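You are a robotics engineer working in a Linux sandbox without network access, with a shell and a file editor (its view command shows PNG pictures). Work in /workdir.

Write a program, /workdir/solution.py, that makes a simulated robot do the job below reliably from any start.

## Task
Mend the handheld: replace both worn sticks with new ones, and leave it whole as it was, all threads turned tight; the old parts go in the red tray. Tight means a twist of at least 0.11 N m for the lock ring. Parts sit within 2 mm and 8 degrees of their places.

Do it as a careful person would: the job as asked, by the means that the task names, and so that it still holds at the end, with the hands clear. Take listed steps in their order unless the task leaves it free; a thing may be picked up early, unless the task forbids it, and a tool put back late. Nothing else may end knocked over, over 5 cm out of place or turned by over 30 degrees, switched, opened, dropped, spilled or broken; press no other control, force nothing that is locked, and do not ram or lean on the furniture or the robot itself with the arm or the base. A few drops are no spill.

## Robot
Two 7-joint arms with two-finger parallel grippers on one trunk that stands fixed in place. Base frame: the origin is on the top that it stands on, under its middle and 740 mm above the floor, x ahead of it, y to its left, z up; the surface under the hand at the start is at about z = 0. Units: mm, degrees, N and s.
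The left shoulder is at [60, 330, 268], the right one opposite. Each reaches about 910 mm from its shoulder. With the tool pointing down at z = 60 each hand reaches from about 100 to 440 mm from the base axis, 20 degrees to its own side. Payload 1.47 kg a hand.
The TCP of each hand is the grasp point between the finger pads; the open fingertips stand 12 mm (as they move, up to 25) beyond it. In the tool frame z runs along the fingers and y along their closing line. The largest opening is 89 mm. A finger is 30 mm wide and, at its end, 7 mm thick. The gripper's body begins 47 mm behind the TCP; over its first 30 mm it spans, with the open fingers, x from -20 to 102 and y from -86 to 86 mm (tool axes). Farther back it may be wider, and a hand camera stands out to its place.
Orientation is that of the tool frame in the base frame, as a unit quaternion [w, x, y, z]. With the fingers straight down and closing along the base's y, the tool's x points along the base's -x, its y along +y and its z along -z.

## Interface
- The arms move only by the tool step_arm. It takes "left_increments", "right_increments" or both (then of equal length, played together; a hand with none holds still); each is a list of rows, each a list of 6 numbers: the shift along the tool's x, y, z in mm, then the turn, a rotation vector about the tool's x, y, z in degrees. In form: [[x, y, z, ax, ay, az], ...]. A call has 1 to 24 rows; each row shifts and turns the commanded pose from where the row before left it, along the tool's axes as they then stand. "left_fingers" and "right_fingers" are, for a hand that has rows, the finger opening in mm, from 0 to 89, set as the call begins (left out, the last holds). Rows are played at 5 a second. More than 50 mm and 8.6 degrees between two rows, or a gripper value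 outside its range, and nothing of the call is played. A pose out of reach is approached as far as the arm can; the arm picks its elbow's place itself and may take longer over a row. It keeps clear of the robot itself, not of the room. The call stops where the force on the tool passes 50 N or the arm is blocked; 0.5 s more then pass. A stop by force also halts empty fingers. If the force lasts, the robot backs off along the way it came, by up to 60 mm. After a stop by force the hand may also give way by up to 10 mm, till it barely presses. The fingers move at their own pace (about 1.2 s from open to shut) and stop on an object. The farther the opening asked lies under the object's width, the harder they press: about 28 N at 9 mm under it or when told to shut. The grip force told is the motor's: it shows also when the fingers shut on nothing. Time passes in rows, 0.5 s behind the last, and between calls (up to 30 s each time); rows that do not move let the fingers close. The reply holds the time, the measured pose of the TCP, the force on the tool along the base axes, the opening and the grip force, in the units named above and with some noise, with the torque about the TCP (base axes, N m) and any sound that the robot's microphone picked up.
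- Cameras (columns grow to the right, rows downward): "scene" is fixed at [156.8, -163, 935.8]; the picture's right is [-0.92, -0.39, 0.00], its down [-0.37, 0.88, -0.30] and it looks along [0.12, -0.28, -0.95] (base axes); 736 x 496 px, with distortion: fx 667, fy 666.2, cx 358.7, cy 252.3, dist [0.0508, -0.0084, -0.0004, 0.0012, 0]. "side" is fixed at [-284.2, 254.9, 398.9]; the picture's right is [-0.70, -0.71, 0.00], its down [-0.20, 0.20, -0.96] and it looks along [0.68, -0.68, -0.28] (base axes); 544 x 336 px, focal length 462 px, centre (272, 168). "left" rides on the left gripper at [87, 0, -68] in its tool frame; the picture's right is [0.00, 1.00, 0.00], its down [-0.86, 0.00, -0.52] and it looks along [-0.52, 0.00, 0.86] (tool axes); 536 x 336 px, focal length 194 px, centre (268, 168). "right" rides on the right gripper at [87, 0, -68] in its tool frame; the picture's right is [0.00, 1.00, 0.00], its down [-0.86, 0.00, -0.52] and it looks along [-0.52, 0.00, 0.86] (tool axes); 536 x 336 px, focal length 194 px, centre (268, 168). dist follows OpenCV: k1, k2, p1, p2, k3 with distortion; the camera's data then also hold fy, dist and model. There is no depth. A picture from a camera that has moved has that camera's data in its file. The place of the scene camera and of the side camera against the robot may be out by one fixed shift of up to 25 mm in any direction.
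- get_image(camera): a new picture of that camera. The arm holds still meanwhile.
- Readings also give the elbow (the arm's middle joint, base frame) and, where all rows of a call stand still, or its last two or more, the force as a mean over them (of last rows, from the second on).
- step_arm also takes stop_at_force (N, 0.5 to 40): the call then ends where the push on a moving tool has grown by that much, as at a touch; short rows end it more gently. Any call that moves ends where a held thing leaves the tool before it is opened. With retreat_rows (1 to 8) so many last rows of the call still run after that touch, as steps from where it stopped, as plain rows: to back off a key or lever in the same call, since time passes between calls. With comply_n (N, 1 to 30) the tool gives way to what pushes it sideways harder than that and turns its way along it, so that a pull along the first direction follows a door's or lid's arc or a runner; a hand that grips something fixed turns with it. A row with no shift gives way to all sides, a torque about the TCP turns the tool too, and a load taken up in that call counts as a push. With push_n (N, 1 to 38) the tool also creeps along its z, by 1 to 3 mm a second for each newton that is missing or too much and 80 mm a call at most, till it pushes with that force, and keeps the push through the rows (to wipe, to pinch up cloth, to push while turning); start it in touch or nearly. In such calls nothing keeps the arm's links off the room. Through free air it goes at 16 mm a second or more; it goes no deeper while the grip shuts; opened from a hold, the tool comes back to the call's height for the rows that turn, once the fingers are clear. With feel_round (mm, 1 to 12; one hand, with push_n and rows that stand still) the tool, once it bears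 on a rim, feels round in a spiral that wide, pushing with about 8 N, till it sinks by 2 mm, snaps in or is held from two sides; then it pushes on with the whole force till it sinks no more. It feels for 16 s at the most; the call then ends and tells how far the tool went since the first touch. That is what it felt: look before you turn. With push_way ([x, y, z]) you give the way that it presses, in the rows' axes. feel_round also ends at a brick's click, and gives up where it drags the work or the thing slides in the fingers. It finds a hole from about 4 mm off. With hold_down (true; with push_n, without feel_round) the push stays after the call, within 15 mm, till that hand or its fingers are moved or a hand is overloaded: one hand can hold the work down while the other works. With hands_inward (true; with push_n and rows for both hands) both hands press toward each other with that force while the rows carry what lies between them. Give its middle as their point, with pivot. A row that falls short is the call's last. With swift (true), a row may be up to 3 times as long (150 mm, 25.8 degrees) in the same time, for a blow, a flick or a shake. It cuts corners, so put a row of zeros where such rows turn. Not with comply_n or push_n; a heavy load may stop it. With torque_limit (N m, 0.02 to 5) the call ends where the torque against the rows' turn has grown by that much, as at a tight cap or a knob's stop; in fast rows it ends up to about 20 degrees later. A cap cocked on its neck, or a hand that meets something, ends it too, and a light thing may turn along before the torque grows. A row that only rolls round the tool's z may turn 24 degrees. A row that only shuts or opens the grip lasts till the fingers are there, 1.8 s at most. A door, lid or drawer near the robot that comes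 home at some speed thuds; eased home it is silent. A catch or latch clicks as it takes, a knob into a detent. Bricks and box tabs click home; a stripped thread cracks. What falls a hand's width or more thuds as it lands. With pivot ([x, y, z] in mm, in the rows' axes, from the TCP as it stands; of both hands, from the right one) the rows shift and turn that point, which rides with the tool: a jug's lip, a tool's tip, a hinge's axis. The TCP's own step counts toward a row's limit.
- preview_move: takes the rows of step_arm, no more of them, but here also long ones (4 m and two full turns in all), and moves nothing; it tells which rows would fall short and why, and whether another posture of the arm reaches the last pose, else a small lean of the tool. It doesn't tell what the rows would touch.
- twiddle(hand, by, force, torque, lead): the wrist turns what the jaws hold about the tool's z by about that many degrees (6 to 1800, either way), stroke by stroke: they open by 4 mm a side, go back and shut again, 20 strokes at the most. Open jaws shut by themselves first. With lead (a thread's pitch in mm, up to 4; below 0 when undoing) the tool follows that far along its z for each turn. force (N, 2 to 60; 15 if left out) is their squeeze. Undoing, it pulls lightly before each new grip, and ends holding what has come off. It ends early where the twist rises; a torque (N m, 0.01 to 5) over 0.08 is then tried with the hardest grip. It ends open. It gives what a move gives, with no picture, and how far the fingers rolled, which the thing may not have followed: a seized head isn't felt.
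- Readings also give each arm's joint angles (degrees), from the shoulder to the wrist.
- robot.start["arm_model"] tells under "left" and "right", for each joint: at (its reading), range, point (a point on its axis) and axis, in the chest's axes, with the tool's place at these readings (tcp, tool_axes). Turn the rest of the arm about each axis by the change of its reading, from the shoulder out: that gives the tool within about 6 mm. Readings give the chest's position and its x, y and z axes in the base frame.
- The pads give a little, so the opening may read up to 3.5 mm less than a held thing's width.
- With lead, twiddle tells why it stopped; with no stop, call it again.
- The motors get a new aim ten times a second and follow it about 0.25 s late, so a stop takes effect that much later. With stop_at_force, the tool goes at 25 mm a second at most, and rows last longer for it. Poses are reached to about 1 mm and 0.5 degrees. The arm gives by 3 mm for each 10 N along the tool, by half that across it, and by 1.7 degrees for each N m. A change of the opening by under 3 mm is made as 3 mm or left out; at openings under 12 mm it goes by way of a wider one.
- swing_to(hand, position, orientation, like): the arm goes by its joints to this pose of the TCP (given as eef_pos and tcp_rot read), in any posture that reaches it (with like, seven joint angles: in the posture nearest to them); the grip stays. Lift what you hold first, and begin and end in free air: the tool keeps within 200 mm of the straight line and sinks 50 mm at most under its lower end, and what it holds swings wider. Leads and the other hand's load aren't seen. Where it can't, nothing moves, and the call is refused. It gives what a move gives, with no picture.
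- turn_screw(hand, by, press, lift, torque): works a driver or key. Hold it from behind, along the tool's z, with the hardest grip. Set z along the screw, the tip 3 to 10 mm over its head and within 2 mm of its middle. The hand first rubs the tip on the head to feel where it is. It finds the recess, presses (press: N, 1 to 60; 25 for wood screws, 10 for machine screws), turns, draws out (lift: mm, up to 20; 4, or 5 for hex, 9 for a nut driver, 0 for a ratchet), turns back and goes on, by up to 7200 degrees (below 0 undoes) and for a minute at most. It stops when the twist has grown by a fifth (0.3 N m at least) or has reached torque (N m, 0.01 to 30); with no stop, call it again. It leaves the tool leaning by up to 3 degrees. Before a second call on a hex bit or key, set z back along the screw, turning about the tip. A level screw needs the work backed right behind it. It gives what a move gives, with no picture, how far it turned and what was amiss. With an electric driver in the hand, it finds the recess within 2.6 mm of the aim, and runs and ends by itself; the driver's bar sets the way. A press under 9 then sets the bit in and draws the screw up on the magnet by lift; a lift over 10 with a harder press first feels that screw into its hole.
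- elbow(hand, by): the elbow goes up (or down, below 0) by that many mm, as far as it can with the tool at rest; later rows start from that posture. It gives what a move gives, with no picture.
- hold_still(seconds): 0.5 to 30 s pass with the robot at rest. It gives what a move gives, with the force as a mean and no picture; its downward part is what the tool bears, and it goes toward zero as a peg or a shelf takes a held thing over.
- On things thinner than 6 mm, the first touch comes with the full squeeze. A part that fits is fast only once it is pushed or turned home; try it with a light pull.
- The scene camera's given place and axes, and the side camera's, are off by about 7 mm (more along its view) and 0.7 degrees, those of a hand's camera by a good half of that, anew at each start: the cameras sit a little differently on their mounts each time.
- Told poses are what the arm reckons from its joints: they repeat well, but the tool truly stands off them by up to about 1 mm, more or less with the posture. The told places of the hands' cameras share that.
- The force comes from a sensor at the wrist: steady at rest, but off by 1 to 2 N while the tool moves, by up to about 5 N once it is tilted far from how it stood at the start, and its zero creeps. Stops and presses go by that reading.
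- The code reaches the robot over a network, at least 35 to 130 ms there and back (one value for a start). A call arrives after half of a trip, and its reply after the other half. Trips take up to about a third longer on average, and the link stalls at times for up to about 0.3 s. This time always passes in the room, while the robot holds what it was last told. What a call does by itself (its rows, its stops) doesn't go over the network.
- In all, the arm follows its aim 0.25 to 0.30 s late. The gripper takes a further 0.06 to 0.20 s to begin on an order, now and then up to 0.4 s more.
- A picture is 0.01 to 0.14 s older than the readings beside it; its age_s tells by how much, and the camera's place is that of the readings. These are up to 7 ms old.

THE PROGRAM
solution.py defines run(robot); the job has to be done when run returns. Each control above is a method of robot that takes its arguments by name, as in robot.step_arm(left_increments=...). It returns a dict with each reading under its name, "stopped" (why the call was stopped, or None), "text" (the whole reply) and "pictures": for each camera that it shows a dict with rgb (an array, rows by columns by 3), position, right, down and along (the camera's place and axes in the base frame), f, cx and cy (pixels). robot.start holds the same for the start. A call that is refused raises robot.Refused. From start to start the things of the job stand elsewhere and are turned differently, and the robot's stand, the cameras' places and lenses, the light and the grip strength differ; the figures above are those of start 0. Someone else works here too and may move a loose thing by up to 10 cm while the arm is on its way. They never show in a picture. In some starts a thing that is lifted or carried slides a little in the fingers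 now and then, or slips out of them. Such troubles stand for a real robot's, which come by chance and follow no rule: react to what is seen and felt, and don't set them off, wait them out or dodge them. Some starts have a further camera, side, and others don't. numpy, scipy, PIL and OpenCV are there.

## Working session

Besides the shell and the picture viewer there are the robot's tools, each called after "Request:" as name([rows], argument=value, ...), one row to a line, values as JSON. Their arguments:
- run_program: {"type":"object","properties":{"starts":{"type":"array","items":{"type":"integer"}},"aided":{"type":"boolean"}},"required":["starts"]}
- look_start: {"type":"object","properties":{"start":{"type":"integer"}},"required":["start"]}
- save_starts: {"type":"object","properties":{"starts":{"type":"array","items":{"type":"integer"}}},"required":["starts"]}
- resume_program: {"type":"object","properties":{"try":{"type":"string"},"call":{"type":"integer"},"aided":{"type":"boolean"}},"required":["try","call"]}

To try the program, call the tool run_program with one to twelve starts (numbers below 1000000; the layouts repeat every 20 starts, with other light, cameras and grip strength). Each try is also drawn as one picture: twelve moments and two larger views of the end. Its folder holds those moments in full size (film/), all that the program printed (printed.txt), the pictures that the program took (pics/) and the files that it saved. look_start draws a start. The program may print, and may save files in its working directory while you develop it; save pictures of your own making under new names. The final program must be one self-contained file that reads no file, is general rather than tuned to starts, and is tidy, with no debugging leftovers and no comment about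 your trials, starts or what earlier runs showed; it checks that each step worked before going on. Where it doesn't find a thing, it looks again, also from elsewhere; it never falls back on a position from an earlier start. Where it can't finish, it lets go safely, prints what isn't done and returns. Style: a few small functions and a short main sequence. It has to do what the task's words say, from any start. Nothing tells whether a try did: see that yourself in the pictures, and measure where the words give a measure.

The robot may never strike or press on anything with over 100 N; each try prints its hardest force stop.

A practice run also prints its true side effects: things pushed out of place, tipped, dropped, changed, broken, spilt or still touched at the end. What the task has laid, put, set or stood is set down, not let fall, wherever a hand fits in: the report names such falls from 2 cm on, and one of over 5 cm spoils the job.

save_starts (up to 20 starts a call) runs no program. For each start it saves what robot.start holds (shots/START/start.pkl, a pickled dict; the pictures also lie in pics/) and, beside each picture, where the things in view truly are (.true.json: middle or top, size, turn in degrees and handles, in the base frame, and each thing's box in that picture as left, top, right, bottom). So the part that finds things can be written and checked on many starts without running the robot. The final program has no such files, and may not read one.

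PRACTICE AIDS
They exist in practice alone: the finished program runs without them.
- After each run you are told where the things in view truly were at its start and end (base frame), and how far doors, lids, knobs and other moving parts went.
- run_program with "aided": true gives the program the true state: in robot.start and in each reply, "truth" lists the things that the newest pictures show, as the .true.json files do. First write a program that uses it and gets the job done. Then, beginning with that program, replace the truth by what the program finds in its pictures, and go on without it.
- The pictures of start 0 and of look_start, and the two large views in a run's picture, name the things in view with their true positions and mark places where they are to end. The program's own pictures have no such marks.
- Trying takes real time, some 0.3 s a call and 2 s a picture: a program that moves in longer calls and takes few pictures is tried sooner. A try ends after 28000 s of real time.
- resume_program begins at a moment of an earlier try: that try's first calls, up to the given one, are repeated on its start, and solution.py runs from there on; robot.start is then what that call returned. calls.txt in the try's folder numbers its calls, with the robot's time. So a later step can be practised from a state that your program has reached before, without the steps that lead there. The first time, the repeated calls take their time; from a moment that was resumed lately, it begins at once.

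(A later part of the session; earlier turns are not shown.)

```bash
cd /workdir; wc -l dev/main.py dev/wrap.py; cat dev/main.py
```

```text
  691 dev/main.py
   50 dev/wrap.py
  741 total
"""Replaces both sticks of the handheld, working with the right hand and the camera on it.

Lengths are in mm and angles in degrees. A part's place is the middle of its top face.
"""
from collections import namedtuple
from itertools import chain, combinations

import cv2
import numpy as np
from scipy.optimize import least_squares
from scipy.spatial.transform import Rotation as Rot

SHOULDER = np.array([60.0, -330.0])
NEAREST = 131  # to the shoulder's axis, for the hand
WORK_POSTURE = np.array([110.0, 35.0, -122.0, 138.0, -148.0, -68.0, -30.0])
HAND_BALLS = np.array([[0, 0, -140, 55], [0, 60, -55, 35], [0, -60, -55, 35],
                       [87, 0, -68, 30], [0, 25, 5, 25], [0, -25, 5, 25]], float)
LOOKOUTS = ((70, 20, -175), (20, 110, -110), (20, -60, -90), (50, 0, 0))  # x, y from the work, yaw
HOVER = 85
STILL = [[0] * 6] * 3

SOCKET_GAP = 168
COLLAR_TOP, RING_TIGHT, RING_PARKED, CAP_SEATED, CAP_IN_TRAY = 32, 38, 11, 50.5, 40.5
CAP_OFFSET = np.array([-0.5, 1.3])  # from the stick's axis, with its flat toward +x
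PITCH = 1.5
TIGHT = 0.22  # N m, twice what is asked


class Setback(Exception):
    """A step did not work out."""


# ---------------------------------------------------------------- geometry

def direction(vector):
    return np.degrees(np.arctan2(vector[1], vector[0]))


def turned(vector, angle):
    return Rot.from_euler('z', angle, degrees=True).apply([*vector, 0])[:2]


def apart(a, b):
    return np.hypot(a[0] - b[0], a[1] - b[1])


def pointing_down(yaw):
    return Rot.from_euler('z', yaw, degrees=True).as_matrix() @ np.diag([-1.0, 1.0, -1.0])


def outward(xy):
    """The yaw that puts the camera on the far side of the hand, where the arm has most room."""
    return direction(xy[:2] - SHOULDER) - 180


def grid(centre, half, step):
    ticks = np.arange(-half, half + step / 2, step)
    return np.dstack(np.meshgrid(ticks, ticks, indexing='ij')) + centre[:2]


# ---------------------------------------------------------------- seeing

def lightness(rgb):
    return np.log(np.maximum(rgb @ np.float32([0.3, 0.3, 0.4]), 0) + 15)


def blueness(rgb):
    return (rgb[..., 2] - rgb[..., 0]) / 50


def red(rgb):
    return rgb[..., 0] > 1.9 * rgb[..., 1] + 10


def green(rgb):
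    return (rgb[..., 1] > 1.15 * rgb[..., 0] + 5) & (rgb[..., 1] > rgb[..., 2])


# edges: (radius, sign of the shade's step outward); least: lowest score that counts as seen;
# depth: height of the TCP over the top face when gripped; carry: its height when carrying
Kind = namedtuple('Kind', 'name shade edges least opening width depth carry')
RING = Kind('lock ring', lightness, ((21.7, -1), (11.3, 1)), 0.42, 56, 43, 16.5, 86)
STICK = Kind('stick', blueness, ((9.2, -1),), 0.6, 36, 18, 14.5, 100)
COLLAR = Kind('socket', lightness, ((18.7, -1), (14.8, 1)), 0.36, 36, None, None, None)


class View:
    """A picture of the hand's camera; mount holds the shift and turn of its true seat."""

    def __init__(self, picture, mount):
        self.rgb, self.mount = picture['rgb'].astype(np.float32), mount
        self.told_place = np.array(picture['position'], float)
        self.told_axes = np.array([picture['right'], picture['down'], picture['along']], float)
        self.focal, self.middle = picture['f'], np.array([picture['cx'], picture['cy']]) - 0.5

    @property
    def eye(self):
        return self.told_place + self.mount[:3] @ self.told_axes

    def pixel(self, points):
        axes = Rot.from_rotvec(self.mount[3:], degrees=True).as_matrix() @ self.told_axes
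        local = (points - self.eye) @ axes.T
        return self.middle + self.focal * local[..., :2] / np.maximum(local[..., 2:], 1)

    def sample(self, xy, z):
        """The colours seen at a 2-D array of points on the level z."""
        where = self.pixel(np.dstack([xy, np.full(xy.shape[:2], z)])).astype(np.float32)
        return cv2.remap(self.rgb, where, None, cv2.INTER_CUBIC)


def circles(view, kind, centre, reach):
    """Scores and places of the likeliest parts of a kind on centre's level, best first."""
    xy = grid(centre, reach + 26, 1)
    slope = np.dstack(np.gradient(cv2.GaussianBlur(kind.shade(view.sample(xy, centre[2])), (0, 0), 0.7)))
    slope /= np.linalg.norm(slope, axis=-1, keepdims=True) + 0.04
    around = grid(np.zeros(2), 24, 1)
    far = np.linalg.norm(around, axis=-1, keepdims=True) + 1e-6
    bands = [(np.exp(-(far - radius) ** 2), sign) for radius, sign in kind.edges]
    kernel = np.mean([sign * band / band.sum() for band, sign in bands], 0) * around / far
    score = sum(cv2.filter2D(slope[..., i], -1, kernel[..., i]) for i in (0, 1))[26:-26, 26:-26]
    peaks = (score > kind.least) & (score == cv2.dilate(score, np.ones((21, 21))))
    found = [(value, np.r_[place, centre[2]]) for value, place in zip(score[peaks], xy[26:-26, 26:-26][peaks])]
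    return sorted(found, key=lambda hit: -hit[0])


def fit_edges(view, kind, place):
    """Moves a part's place until its round edges fit the picture."""
    angles = np.linspace(0, 2 * np.pi, 72, endpoint=False)
    rays, along = np.c_[np.cos(angles), np.sin(angles)], np.arange(-2, 2.01, 0.2)
    fit = np.r_[place[:2], [radius for radius, _ in kind.edges]]
    for _ in range(3):
        rows, offsets, weights = [], [], []
        for i, (_, sign) in enumerate(kind.edges):
            profile = kind.shade(view.sample(fit[:2] + rays[:, None] * (fit[2 + i] + along)[:, None], place[2]))
            rise = np.maximum(sign * np.gradient(profile, 0.2, axis=1), 0) ** 3 * np.exp(-(along / 1.6) ** 2) + 1e-9
            rows.append(np.c_[rays, np.tile(np.eye(len(kind.edges))[i], (len(rays), 1))])
            offsets.append(rise @ along / rise.sum(1))
            weights.append(np.minimum(np.cbrt(rise.max(1)) / 0.15, 1))
        rows, offsets, weights = map(np.concatenate, (rows, offsets, weights))
        fit += least_squares(lambda x: weights * (rows @ x - offsets), 0 * fit, loss='soft_l1', f_scale=0.2).x
    return np.r_[fit[:2], place[2]]


def spot(view, kind, guess, reach):
    """The place of a part near a guess, at its level or a little off it; or None."""
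    for rise in (0, 7, -7):
        if found := circles(view, kind, guess + [0, 0, rise], reach):
            return fit_edges(view, kind, found[0][1])


Tray = namedtuple('Tray', 'middle angle whole')


def see_tray(view, colour, around):
    """The largest patch of a tray's colour, with the direction of its long side; or None."""
    xy = grid(around, 260, 1)
    mask = cv2.morphologyEx(colour(view.sample(xy, 14)).astype(np.uint8), cv2.MORPH_OPEN, np.ones((3, 3)))
    outlines = cv2.findContours(mask.T.copy(), cv2.RETR_EXTERNAL, cv2.CHAIN_APPROX_SIMPLE)[0]
    outline = max(outlines, key=cv2.contourArea, default=None)
    if outline is None or cv2.contourArea(outline) < 1500:
        return None
    middle, size, angle = cv2.minAreaRect(outline)
    whole = 108 < max(size) < 132 and 64 < min(size) < 90
    return Tray(xy[0, 0] + middle, angle + 90 * (size[0] < size[1]), whole)


# ---------------------------------------------------------------- the hand

class Hand:
    """One gripper, moved in the base frame with its fingers pointing down."""

    def __init__(self, robot, side):
        self.robot, self.side = robot, side
        self.mount, self.load, self.source = np.zeros(6), None, None
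        self.read(robot.start, anew=True)

    def read(self, reply, anew):
        self.place = np.array(reply[self.side + '_eef_pos'], float)
        self.width, self.stopped = reply[self.side + '_grip_width'], reply['stopped']
        self.force, self.twist = reply[self.side + '_ft_force'][2], reply[self.side + '_ft_torque'][2]
        if anew or self.stopped:
            self.aim = self.place
            self.axes = Rot.from_quat(np.roll(reply[self.side + '_tcp_rot'], -1)).as_matrix()

    @property
    def yaw(self):
        return (direction(-self.axes[:, 0]) - 60) % 360 - 300

    def step(self, rows, fingers=None, **options):
        rows = np.array(rows, float)
        if fingers is not None:
            options[self.side + '_fingers'] = fingers
        reply = self.robot.step_arm(**{self.side + '_increments': rows.tolist()}, **options)
        for row in rows:
            self.aim = self.aim + self.axes @ row[:3]
            self.axes = self.axes @ Rot.from_rotvec(row[3:], degrees=True).as_matrix()
        short = 'out of reach' in reply['text']
        self.read(reply, anew=short or 'push_n' in options)
        if self.load and (abs(self.width - self.load.width) > 5 or 'left the tool' in (self.stopped or '')):
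            lost, self.load = self.load, None
            raise Setback(f'the {lost.name} is not in the fingers')
        if short or self.stopped and 'asked' not in self.stopped:
            raise Setback(self.stopped or 'a pose is out of reach')

    def go(self, xy, z, yaw=None, pace=30, **options):
        goal, yaw = np.r_[xy[:2], z], self.yaw if yaw is None else yaw
        count = int(np.ceil(max(np.linalg.norm(goal - self.aim) / pace, abs(yaw - self.yaw) / 8, 1)))
        points = np.linspace(self.aim, goal, count + 1)
        spokes = points[:, :2] - SHOULDER
        radii = np.linalg.norm(spokes, axis=1, keepdims=True)
        points[:, :2] = SHOULDER + spokes * np.maximum(min(NEAREST + 15, *radii[[0, -1]]) / radii, 1)
        frames = [self.axes] + [pointing_down(a) for a in np.linspace(self.yaw, yaw, count + 1)[1:]]
        rows = [[*(a.T @ (q - p)), *Rot.from_matrix(a.T @ b).as_rotvec(degrees=True)]
                for p, q, a, b in zip(points, points[1:], frames, frames[1:])]
        for first in range(0, count, 24):
            self.step(rows[first:first + 24], **options)
            if self.stopped:
                break

    def lift(self, z, **options):
        self.go(self.aim, z, **options)

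    def touch(self, xy, z):
        """Goes gently down toward z and tells the height at which it stopped."""
        self.go(xy, z, pace=2.5, stop_at_force=2.5)
        return self.place[2]

    def roll(self, angle, pace, sink=0, **options):
        count = max(int(np.ceil(abs(angle) / pace)), 1)
        self.step(STILL[:1] + [[0, 0, sink / count, 0, 0, angle / count]] * count, **options)

    def release(self, kind):
        self.load = None
        self.step(STILL[:1], kind.opening)

    def grasp(self, kind):
        self.load, self.source = kind, (self.aim, self.yaw)
        self.step(STILL[:1], kind.width - 13)

    def look(self):
        return View(self.robot.get_image(camera=self.side)['pictures'][self.side], self.mount)


# ---------------------------------------------------------------- getting the arms into place

def forward(start, angles):
    """Joint points, TCP and tool axes of the right arm for each row of joint angles."""
    model, points = start['arm_model']['right'], []
    turn, shift = np.tile(np.eye(3), (len(angles), 1, 1)), np.tile(start['chest position'], (len(angles), 1))
    for i, (point, axis) in enumerate(zip(np.array(model['point']), np.array(model['axis']))):
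        points.append(turn @ point + shift)
        turn = turn @ Rot.from_rotvec(np.outer(angles[:, i] - model['at'][i], axis), degrees=True).as_matrix()
        shift = points[-1] - turn @ point
    return np.stack(points, 1), turn @ model['tcp'] + shift, turn @ np.array(model['tool_axes']).T


def off_segment(points, a, b):
    share = np.clip(((points - a) * (b - a)).sum(-1) / ((b - a) ** 2).sum(-1), 0, 1)
    return np.linalg.norm(points - a - share[..., None] * (b - a), axis=-1)


def clearances(start, angles):
    """Gaps from balls along the arm to the walls, the bench, the leaflet and the robot itself."""
    joints, tcp, axes = forward(start, angles)
    shoulder, elbow, wrist = joints[:, 1:2], joints[:, 3:4], joints[:, 4:5]
    hand = tcp[:, None] + HAND_BALLS[:, :3] @ axes.transpose(0, 2, 1)
    balls = np.concatenate([elbow, (elbow + wrist) / 2, wrist, hand], 1)
    radii = np.r_[135, 110, 100, HAND_BALLS[:, 3]]
    x, y, z = balls.transpose(2, 0, 1)
    leaflet = np.maximum(z - 270, 0.81 * (355 - x) + 0.59 * z)
    mast = off_segment(balls, np.array([20.0, 0, 0]), np.array([-120.0, 0, 900])) - 15
    room = np.stack([y + 495, 120 - y, 645 - x, z - 90, leaflet, mast], 1) - radii
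    own = np.min([off_segment(hand, shoulder, joints[:, 2:3]), off_segment(hand, shoulder, shoulder * [1, 1, 0]),
                  np.linalg.norm(hand - shoulder, axis=-1) - 20], 0)
    return np.hstack([room.reshape(len(angles), -1), own - 70 - radii[3:]])


def plan_postures(start, angles, random):
    """Postures that lead from these joint angles to the work posture, clear of the room."""
    low, high = np.array(start['arm_model']['right']['range']).T
    least = np.minimum(clearances(start, angles[None])[0] - 3, 15)

    def cost(postures):
        path = np.concatenate([np.linspace(a, b, 12) for a, b in zip(postures, postures[1:])])
        lack = np.maximum(least - clearances(start, path), 0).max(1)
        return lack.sum() + 10 * lack.max() + 0.02 * np.linalg.norm(np.diff(postures, axis=0), axis=1).sum()

    best = np.linspace(angles, WORK_POSTURE, 5)
    lowest = cost(best)
    for _ in range(1500):
        trial = best.copy()
        change = random.normal(0, random.choice([4, 15, 40]), (3, 7)) * (random.random((3, 7)) < 0.3)
        trial[1:-1] = np.clip(trial[1:-1] + change, low + 10, high - 10)
        if (value := cost(trial)) < lowest:
            best, lowest = trial, value
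    return best[1:]


def unfold(robot, hand):
    """Moves the left hand aside and brings the right arm to a posture that reaches all the work."""
    left = Hand(robot, 'left')
    left.go(left.aim - [30, 0, 0], 350)
    left.go([330, 300], 350)
    hand.release(RING)
    angles, random = np.array(robot.start['right_joint angles']), np.random.default_rng(0)
    for _ in range(5):
        postures = plan_postures(robot.start, angles, random)
        try:
            for posture, _, tcp, axes in zip(postures, *forward(robot.start, postures)):
                reply = robot.swing_to(hand='right', position=tcp.tolist(), like=posture.tolist(),
                                       orientation=np.roll(Rot.from_matrix(axes).as_quat(), 1).tolist())
                hand.read(reply, anew=True)
                angles = np.array(reply['right_joint angles'])
                if hand.stopped:
                    break
        except robot.Refused:
            continue
        if np.abs(angles - WORK_POSTURE).max() < 45:
            return hand.lift(hand.aim[2])
    raise Setback('the right arm did not reach its work posture')


# ---------------------------------------------------------------- finding things

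class Bench:
    """The sockets, the direction of their keys, and where each lock ring was seen last."""

    def __init__(self, rings):
        self.rings = sorted(rings, key=lambda ring: -ring[1])
        self.sockets = [ring[:2] for ring in self.rings]
        self.middle = np.mean(self.sockets, 0)
< truncated lines 336-348 >
... a part and crosses the sight lines of two pictures; None if it isn't there."""
    place, across, sums = guess, np.zeros((3, 3)), np.zeros(3)
    for yaw in sorted(outward(guess) + np.array([-45, 45]), key=lambda yaw: abs(yaw - hand.yaw)):
        hand.go(place, max(HOVER, guess[2] + 35), yaw, fingers=kind.opening)
        view = hand.look()
        place = spot(view, kind, place, 15)
        if place is None:
            return None
        line = (place - view.eye) / np.linalg.norm(place - view.eye)
        across += np.eye(3) - np.outer(line, line)
        sums += view.eye - line * (line @ view.eye)
    return np.linalg.solve(across, sums)


def sightings(view, bench, kind, levels):
    """Likely places of parts of a kind on and around the handheld, best first."""
    hits = [hit for z in levels for hit in circles(view, kind, np.r_[bench.middle, z], 240)]
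    places = [place for _, place in sorted(hits, key=lambda hit: -hit[0])]
    return [p for p in places if -130 < p[0] - bench.middle[0] < 180 and -465 < p[1] < bench.middle[1] + 225
            and apart(p, SHOULDER) > NEAREST]


def calibrate(hand, view, rings):
    """Works out the camera's true seat from pictures of one ring, and with it both rings' places."""
    seen = [(view, i, view.pixel(fit_edges(view, RING, ring))) for i, ring in enumerate(rings)]
    rings = np.array(rings)

    def misfit(values):
        hand.mount[:], rings[:, :2] = values[:6], values[6:].reshape(2, 2)
        errors = [view.pixel(rings[i]) - pixel for view, i, pixel in seen]
        return np.r_[np.concatenate(errors) / 0.5, hand.mount / [3, 3, 7, 0.5, 0.5, 0.5]]

    for yaw, z, shift in ((60, 140, 0), (45, HOVER, 0), (0, HOVER, 50), (-45, HOVER, 0), (0, HOVER, 0)):
        hand.go(rings[0, :2] + [shift / 2, -shift], z, outward(rings[0]) + yaw)
        view = hand.look()
        place = spot(view, RING, rings[0], 25)
        if place is not None:
            seen.append((view, 0, view.pixel(place)))
            misfit(least_squares(misfit, np.r_[hand.mount, rings[:, :2].ravel()], loss='soft_l1').x)
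    return rings if len(seen) >= 6 else None


def survey(hand):
    """Finds the handheld by its two lock rings."""
    middle = hand.aim[:2] - LOOKOUTS[-1][:2]
    for view in lookouts(hand, middle):
        found = [place for _, place in circles(view, RING, np.r_[middle, RING_TIGHT], 240)]
        pairs = [pair for pair in combinations(found, 2) if abs(apart(*pair) - SOCKET_GAP) < 15]
        rings = calibrate(hand, view, sorted(pairs[0], key=lambda ring: -ring[1])) if pairs else None
        if rings is not None:
            return Bench(rings)
    raise Setback('the handheld was not found')


def find_ring(hand, bench, side):
    """Looks where the ring was, then all round."""
    views = lookouts(hand, bench.middle)
    others = (place for view in views for place in sightings(view, bench, RING, (RING_PARKED, 25, RING_TIGHT, 55))[:4])
    for guess in chain([bench.rings[side]], others):
        if apart(guess, bench.rings[1 - side]) > 25 and (ring := locate(hand, RING, guess)) is not None:
            bench.rings[side] = ring
            return ring
    raise Setback('a lock ring was not found')


def find_tray(hand, bench, colour):
    for view in lookouts(hand, bench.middle):
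        tray = see_tray(view, colour, bench.middle + [100, 0])
        if tray and tray.whole:
            return tray
    raise Setback(f'the {colour.__name__} tray was not found')


def find_new_stick(hand, bench):
    """The place of a standing new stick, and the direction of its flat, which faces along the tray's width."""
    for view in lookouts(hand, bench.middle):
        tray = see_tray(view, green, bench.middle + [100, 0])
        flat = bench.key + ((tray.angle - bench.key) % 180 - 90 if tray else 0)
        for guess in sightings(view, bench, STICK, (CAP_IN_TRAY,))[:4]:
            if min(apart(guess, socket) for socket in bench.sockets) > 30:
                cap = locate(hand, STICK, guess)
                if cap is not None and abs(cap[2] - CAP_IN_TRAY) < 7:
                    return cap, flat
    raise Setback('no standing new stick was found')


def parking_spot(hand, bench, side):
    """A free place on the bench beside the handheld's left end."""
    hand.go(bench.sockets[0] + [30, 40], RING.carry, outward(bench.sockets[0]) + 50)
    wish = bench.middle + turned([-22, 174], bench.key)
    xy = grid(wish, 200, 2)
    rgb = hand.look().sample(xy, 8)
    ahead, left = np.moveaxis((xy - bench.middle) @ np.c_[turned([1, 0], bench.key), turned([0, 1], bench.key)], -1, 0)
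    taken = cv2.medianBlur((red(rgb) | green(rgb) | (blueness(rgb) > 0.5)).astype(np.uint8), 3) > 0
    taken |= (np.abs(ahead + 12) < 63) & (np.abs(left) < 131)
    taken |= np.linalg.norm(xy - bench.rings[1 - side][:2], axis=-1) < 22
    room = 2 * cv2.distanceTransform((~taken).astype(np.uint8), cv2.DIST_L2, 5)
    worth = np.minimum(room, 44) - 0.08 * np.linalg.norm(xy - wish, axis=-1)
    worth[(left > 188) | (left < 140) | (ahead > 120) | (ahead < -70) | (np.linalg.norm(xy, axis=-1) < 165)] = 0
    return xy.reshape(-1, 2)[worth.argmax()]


def place_in_tray(hand, tray):
    """Looks at the red tray from close by and picks its emptier end."""
    middle = tray.middle
    for swivel in (30, 0, 45, -20):
        hand.go(middle - [40, 0], STICK.carry, outward(middle) + swivel)
        view = hand.look()
        tray = see_tray(view, red, middle)
        middle = tray.middle if tray else middle
        if tray and tray.whole:
            ends = [middle + turned([shift, 0], tray.angle) for shift in (-25, 25)]
            return max(ends, key=lambda end: bare_red(view, end))
    raise Setback('the red tray is not where it was')


def bare_red(view, xy):
    return red(view.sample(grid(xy, 14, 1), 6)).mean()


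# ---------------------------------------------------------------- handling parts

def ring_yaws(xy, other):
    """Yaws for gripping a ring on the bench; those that put a finger on the other ring come last."""
    def crowded(yaw):
        ahead, aside = np.abs(turned(other[:2] - xy[:2], -yaw))
        return np.hypot(max(ahead - 15, 0), max(aside - 37, 0)) < 27
    return sorted(outward(xy) + np.array([0, -25, 25, -50, 50, -75, 90]), key=crowded)


def reach_round(hand, kind, place, yaws):
    """Lowers the open fingers round a part, at the first yaw at which nothing is in their way."""
    z, above = place[2] + kind.depth, max(HOVER, place[2] + 35)
    for yaw in yaws:
        hand.go(place, above, yaw, fingers=kind.opening)
        hand.lift(z + 18)
        if hand.touch(place, z) < z + 3:
            return
        hand.lift(above)
    raise Setback(f'the fingers do not fit round the {kind.name}')


def pick(hand, kind, place, yaws):
    reach_round(hand, kind, place, yaws)
    hand.grasp(kind)
    hand.lift(max(kind.carry, hand.aim[2] + 20), pace=10)


def set_down(hand, xy, z):
    """Lowers the held part until it rests, with the TCP near z, and lets go."""
    kind = hand.load
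    hand.lift(z + 20)
    if hand.touch(xy, z - 8) > z + 9 and hand.touch(xy, z - 8) > z + 9:
        raise Setback(f'something is in the way of the {kind.name}')
    hand.release(kind)
    hand.lift(HOVER)


def feel_in(hand, xy, rim, spacing):
    """Tries xy, then places round it, until the held part sinks past the TCP height rim."""
    offsets = [turned([lap * spacing, 0], angle) for lap in (1, 2) for angle in np.arange(0, 360, 60 / lap)]
    z = rim + 2
    for offset in [np.zeros(2)] + offsets:
        hand.go(xy + offset, z + 5)
        z = hand.touch(xy + offset, rim - 22)
        if z < rim - 5:
            return
    raise Setback(f'the {hand.load.name} does not go in')


def let_go(hand):
    """Puts back whatever is held and lifts the hand clear."""
    if hand.load:
        kind, (place, yaw) = hand.load, hand.source
        if apart(hand.aim, place) > 3:
            hand.lift(kind.carry)
            hand.go(place, kind.carry, yaw)
        hand.touch(place, min(place[2], hand.aim[2]) - 3)
        hand.release(kind)
    elif hand.width < 52 and hand.aim[2] < HOVER - 5:
        hand.release(RING if hand.width > 39 else STICK)
    hand.lift(max(HOVER, hand.aim[2]))


def comes_free(hand, idle):
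    """Draws the held ring up a little; if the handheld hangs on it, puts it back down."""
    hand.step([[0, 0, -5, 0, 0, 0]] + STILL)
    if hand.force > idle - 1.4:
        return True
    hand.step([[0, 0, 5, 0, 0, 0]])
    return False


def unscrew(hand, ring):
    """Turns a ring off its thread, stroke by stroke, and lifts it over the stick."""
    first, loose = outward(ring) - 45, ring[2] > RING_TIGHT + 1.7
    reach_round(hand, RING, np.r_[ring[:2], RING_TIGHT], [first + 90 * loose])
    hand.step(STILL)
    idle = hand.force
    if loose:  # at the thread's very start it jams, unless it is turned in first
        hand.roll(90, 9, fingers=RING.width - 13, torque_limit=0.1)
    for stroke in range(7 * loose, 15):
        hand.roll(-90 if stroke < 7 else -120, 15, -PITCH / 4, fingers=RING.width - 13)
        if stroke >= 7:
            hand.grasp(RING)
            if comes_free(hand, idle):
                return hand.lift(RING.carry, pace=8)
            hand.load = None
        hand.roll(hand.yaw - first, 22.5, hand.place[2] - RING_TIGHT - RING.depth, fingers=52)
    raise Setback('a lock ring does not come off')


def screw_on(hand, socket):
    """Turns a ring that rests on its thread until the twist is reached; tells how far it went."""
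    first, total, snug = outward(socket) + 45, 0, False
    for stroke in range(14):
        hand.step(STILL[:1], 52)
        hand.go(socket, RING_TIGHT + 18)
        hand.roll(-30 * round((first - hand.yaw) / 30), 22.5)
        before = hand.yaw
        if snug:
            hand.step(STILL[:1], 30)
            while hand.twist < TIGHT and before - hand.yaw < 60:
                hand.step([[0, 0, 0, 0, 0, 1.5]] + STILL)
            if hand.twist >= TIGHT:
                return total + before - hand.yaw
        else:
            push = {'push_n': 2} if stroke == 0 else {}
            hand.roll(90, 15 if 0 < stroke < 6 else 9, PITCH / 4, fingers=30, torque_limit=0.1, **push)
        snug = hand.stopped or hand.twist > 0.07
        total += before - hand.yaw
    raise Setback('a lock ring does not get tight')


def wiggle(hand, swivel):
    """Presses lightly on the held stick while it circles and swivels, so that its key drops in."""
    phase = np.linspace(0, 2 * np.pi, 23)
    radius = 1.5 * np.sin(phase / 2)
    path = np.c_[radius * np.cos(3 * phase), radius * np.sin(3 * phase), np.zeros((23, 3)), swivel * np.sin(phase)]
    hand.step(np.r_[np.diff(path, axis=0), STILL[:2]], push_n=3)


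# ---------------------------------------------------------------- the steps of the job

def take_off_ring(hand, bench, side):
    """Ends with the ring lying flat on the bench, whether it was on its thread or has fallen."""
    for _ in range(3):
        ring = find_ring(hand, bench, side)
        if ring[2] < RING_PARKED + 2.5:
            return ring
        if apart(ring, bench.sockets[side]) < 4 and ring[2] < RING_TIGHT + 7:
            unscrew(hand, ring)
        else:
            pick(hand, RING, ring, ring_yaws(ring, bench.rings[1 - side]))
        xy = parking_spot(hand, bench, side)
        hand.go(xy, RING.carry, ring_yaws(xy, bench.rings[1 - side])[0])
        bench.rings[side] = np.r_[xy, RING_PARKED]
        set_down(hand, xy, RING_PARKED + RING.depth + 2)
    raise Setback('a lock ring does not lie flat')


def find_socket(hand, bench, side):
    collar = locate(hand, COLLAR, np.r_[bench.sockets[side], COLLAR_TOP])
    if collar is None or abs(collar[2] - COLLAR_TOP) > 4:
        raise Setback('the open socket was not seen')
    bench.sockets[side] = collar[:2]
    return collar[:2]


def bin_worn_stick(hand, bench, side):
    tray = find_tray(hand, bench, red)
    socket = find_socket(hand, bench, side)
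    cap = np.r_[socket + turned(CAP_OFFSET, bench.key), CAP_SEATED]
    pick(hand, STICK, cap, [outward(socket) + 35])
    xy = place_in_tray(hand, tray)
    hand.go(xy, STICK.carry)
    set_down(hand, xy, CAP_IN_TRAY + STICK.depth)
    if bare_red(hand.look(), xy) > 0.75:
        raise Setback('the worn stick is not seen in the red tray')


def fit_new_stick(hand, bench, side):
    socket = find_socket(hand, bench, side)
    seat, yaw = np.r_[socket + turned(CAP_OFFSET, bench.key), CAP_SEATED], outward(socket) + 35
    if spot(hand.look(), STICK, seat, 10) is None:
        cap, flat = find_new_stick(hand, bench)
        pick(hand, STICK, cap, [yaw + flat - bench.key])
        hand.go(seat, STICK.carry, yaw)
        feel_in(hand, seat[:2], 82.5, 1.2)
        hand.release(STICK)
        hand.lift(HOVER)
    for swivel in (5, 10, 20, None):
        cap = locate(hand, STICK, seat)
        if cap is not None and cap[2] < CAP_SEATED + 2.3:
            return
        if cap is None or swivel is None:
            raise Setback('a new stick is not seated')
        reach_round(hand, STICK, cap, [yaw])
        hand.grasp(STICK)
        wiggle(hand, swivel)
        hand.release(STICK)
        hand.lift(HOVER)


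def fit_ring(hand, bench, side):
    socket = find_socket(hand, bench, side) if bench.rings[side][2] < 20 else bench.sockets[side]
    ring = take_off_ring(hand, bench, side)
    pick(hand, RING, np.r_[ring[:2], RING_PARKED], ring_yaws(ring, bench.rings[1 - side]))
    hand.go(socket, RING.carry, outward(socket) + 45)
    bench.rings[side] = np.r_[socket, RING_TIGHT]
    feel_in(hand, socket + turned(CAP_OFFSET, bench.key) / 3, 72, 1.5)
    hand.load = None
    total = screw_on(hand, socket)
    hand.release(RING)
    hand.lift(HOVER)
    if total < 540 or find_ring(hand, bench, side)[2] > RING_TIGHT + 2:
        raise Setback('a lock ring went tight before it was down')


def persist(step, hand, bench, side):
    """Does a step, beginning it afresh after a setback."""
    for attempt in range(5):
        try:
            if attempt:
                let_go(hand)
            return step(hand, bench, side)
        except Setback as setback:
            print(f'{step.__name__}: {setback}')
    raise Setback(f'{step.__name__} failed')


def run(robot):
    hand = Hand(robot, 'right')
    steps = [(step, side) for step in (take_off_ring, bin_worn_stick, fit_new_stick, fit_ring) for side in (0, 1)]
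    try:
        unfold(robot, hand)
        bench = survey(hand)
        while steps:
            persist(steps[0][0], hand, bench, steps[0][1])
            steps.pop(0)
        print('Both sticks are replaced and both lock rings are tight.')
    except (Setback, robot.Refused) as trouble:
        print(f'Stopped: {trouble}. Not done:', ', '.join(f'{step.__name__} ({("left", "right")[side]})' for step, side in steps))
    try:
        let_go(hand)
        hand.lift(max(hand.aim[2], 160))
    except (Setback, robot.Refused) as trouble:
        print(f'The hand could not be lifted clear: {trouble}')
```

```bash
cd /workdir; cat dev/wrap.py; ls runs | tail -30; ls runs/029_start219
```

```text
# ======================= DEV ONLY
import pickle, functools
np.set_printoptions(precision=1, suppress=True, linewidth=250)
_S = dict(n=0, hand=None, fn=[], r={})
_read, _look = Hand.read, Hand.look
def _rd(self, reply, anew):
    _read(self, reply, anew)
    if self.side == 'right': _S['hand'], _S['r'] = self, reply
    if _S['fn'] and _S['fn'][-1] == 'screw_on' and self.width < 48: _S.setdefault('tw', []).append(f"{self.yaw:.0f}:{self.twist}{'S' if self.stopped else ''}")
    elif _S.get('tw') and 'screw_on' not in _S['fn']: print('twists', ' '.join(_S.pop('tw')))
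    snd = [l for l in reply['text'].split('\n') if 'sound' in l.lower() or 'reach' in l]
    if snd or (self.stopped and 'asked' not in self.stopped): _log(f'!! {self.stopped} {snd}')
Hand.read = _rd
def _lk(self):
    r = self.robot.get_image(camera='right'); _S['n'] += 1; _S['r'] = dict(r, t=_S['r']['t'])
    pickle.dump(dict(pic=r['pictures']['right'], p=self.place, R=self.axes, w=self.width, truth=r.get('truth'), mount=self.mount.copy()), open(f"{_S['n']:03d}_{_S['fn'][-1] if _S['fn'] else 'x'}.pkl", 'wb'))
    return View(r['pictures']['right'], self.mount)
Hand.look = _lk
def _near(p):
    out = []
    for x in _S['r'].get('truth') or []:
        if 'centre' in x and x['name'] in ('lock ring', 'new stick', 'worn stick') and apart(x['centre'], p) < 25:
            out.append(f"{x['name'][:4]}{np.array(x['centre']) - [p[0], p[1], 0]}y{x['yaw']:.0f}t{x['tilt']}")
    return ' '.join(out)
def _log(msg, p=None):
    h = _S['hand']
    print(f"{_S['r'].get('t'):6.1f} #{_S['n']:03d} {'.' * len(_S['fn'])}{msg} | p={h.place} yaw={h.yaw:.0f} w={h.width} fz={h.force} tq={h.twist} | {_near(h.place if p is None else p)}")
def _traced(f, name):
    @functools.wraps(f)
    def g(*a, **k):
        _S['fn'].append(name)
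        try: r = f(*a, **k)
        except Exception as e:
            _S['fn'].pop(); _log(f'{name} RAISED {e!r}'); raise
        _S['fn'].pop()
        kind = next((x.name[:4] for x in a if isinstance(x, Kind)), '')
        _log(f"{name} {kind} -> {r if not isinstance(r, Bench) else (r.sockets, r.key, a[0].mount)}", r if name == 'locate' and r is not None else None)
        return r
    return g
for _n in 'unfold survey locate find_tray find_new_stick parking_spot place_in_tray pick set_down let_go comes_free unscrew screw_on wiggle take_off_ring bin_worn_stick fit_new_stick fit_ring'.split():
    globals()[_n] = _traced(globals()[_n], _n)
Hand.touch = _traced(Hand.touch, 'touch')
_run = run
def run(robot):
    try: _run(robot)
    except Exception:
        import traceback; print('CRASH', traceback.format_exc())
    print(' ' * 2100 + '.')
022_start105
023_start206
023_start207
023_start208
023_start209
023_start210
023_start211
023_start212
023_start213
023_start214
023_start215
023_start216
023_start217
024_start211
025_start216
026_start216
027_start216
028_start207
029_start10
029_start211
029_start216
029_start218
029_start219
029_start220
029_start221
029_start222
029_start223
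029_start224
029_start225
029_start231
001_survey.pkl
002_survey.pkl
003_survey.pkl
004_survey.pkl
005_survey.pkl
006_survey.pkl
007_locate.pkl
008_locate.pkl
009_parking_spot.pkl
010_locate.pkl
011_locate.pkl
012_locate.pkl
013_locate.pkl
014_parking_spot.pkl
015_locate.pkl
016_locate.pkl
017_find_tray.pkl
018_locate.pkl
019_locate.pkl
020_place_in_tray.pkl
021_bin_worn_stick.pkl
022_find_tray.pkl
023_locate.pkl
024_locate.pkl
025_find_tray.pkl
026_locate.pkl
027_locate.pkl
028_find_tray.pkl
029_locate.pkl
030_locate.pkl
031_find_tray.pkl
032_locate.pkl
033_locate.pkl
034_find_tray.pkl
035_locate.pkl
036_locate.pkl
calls.txt
film
film.png
pics
printed.txt
solution.py
```

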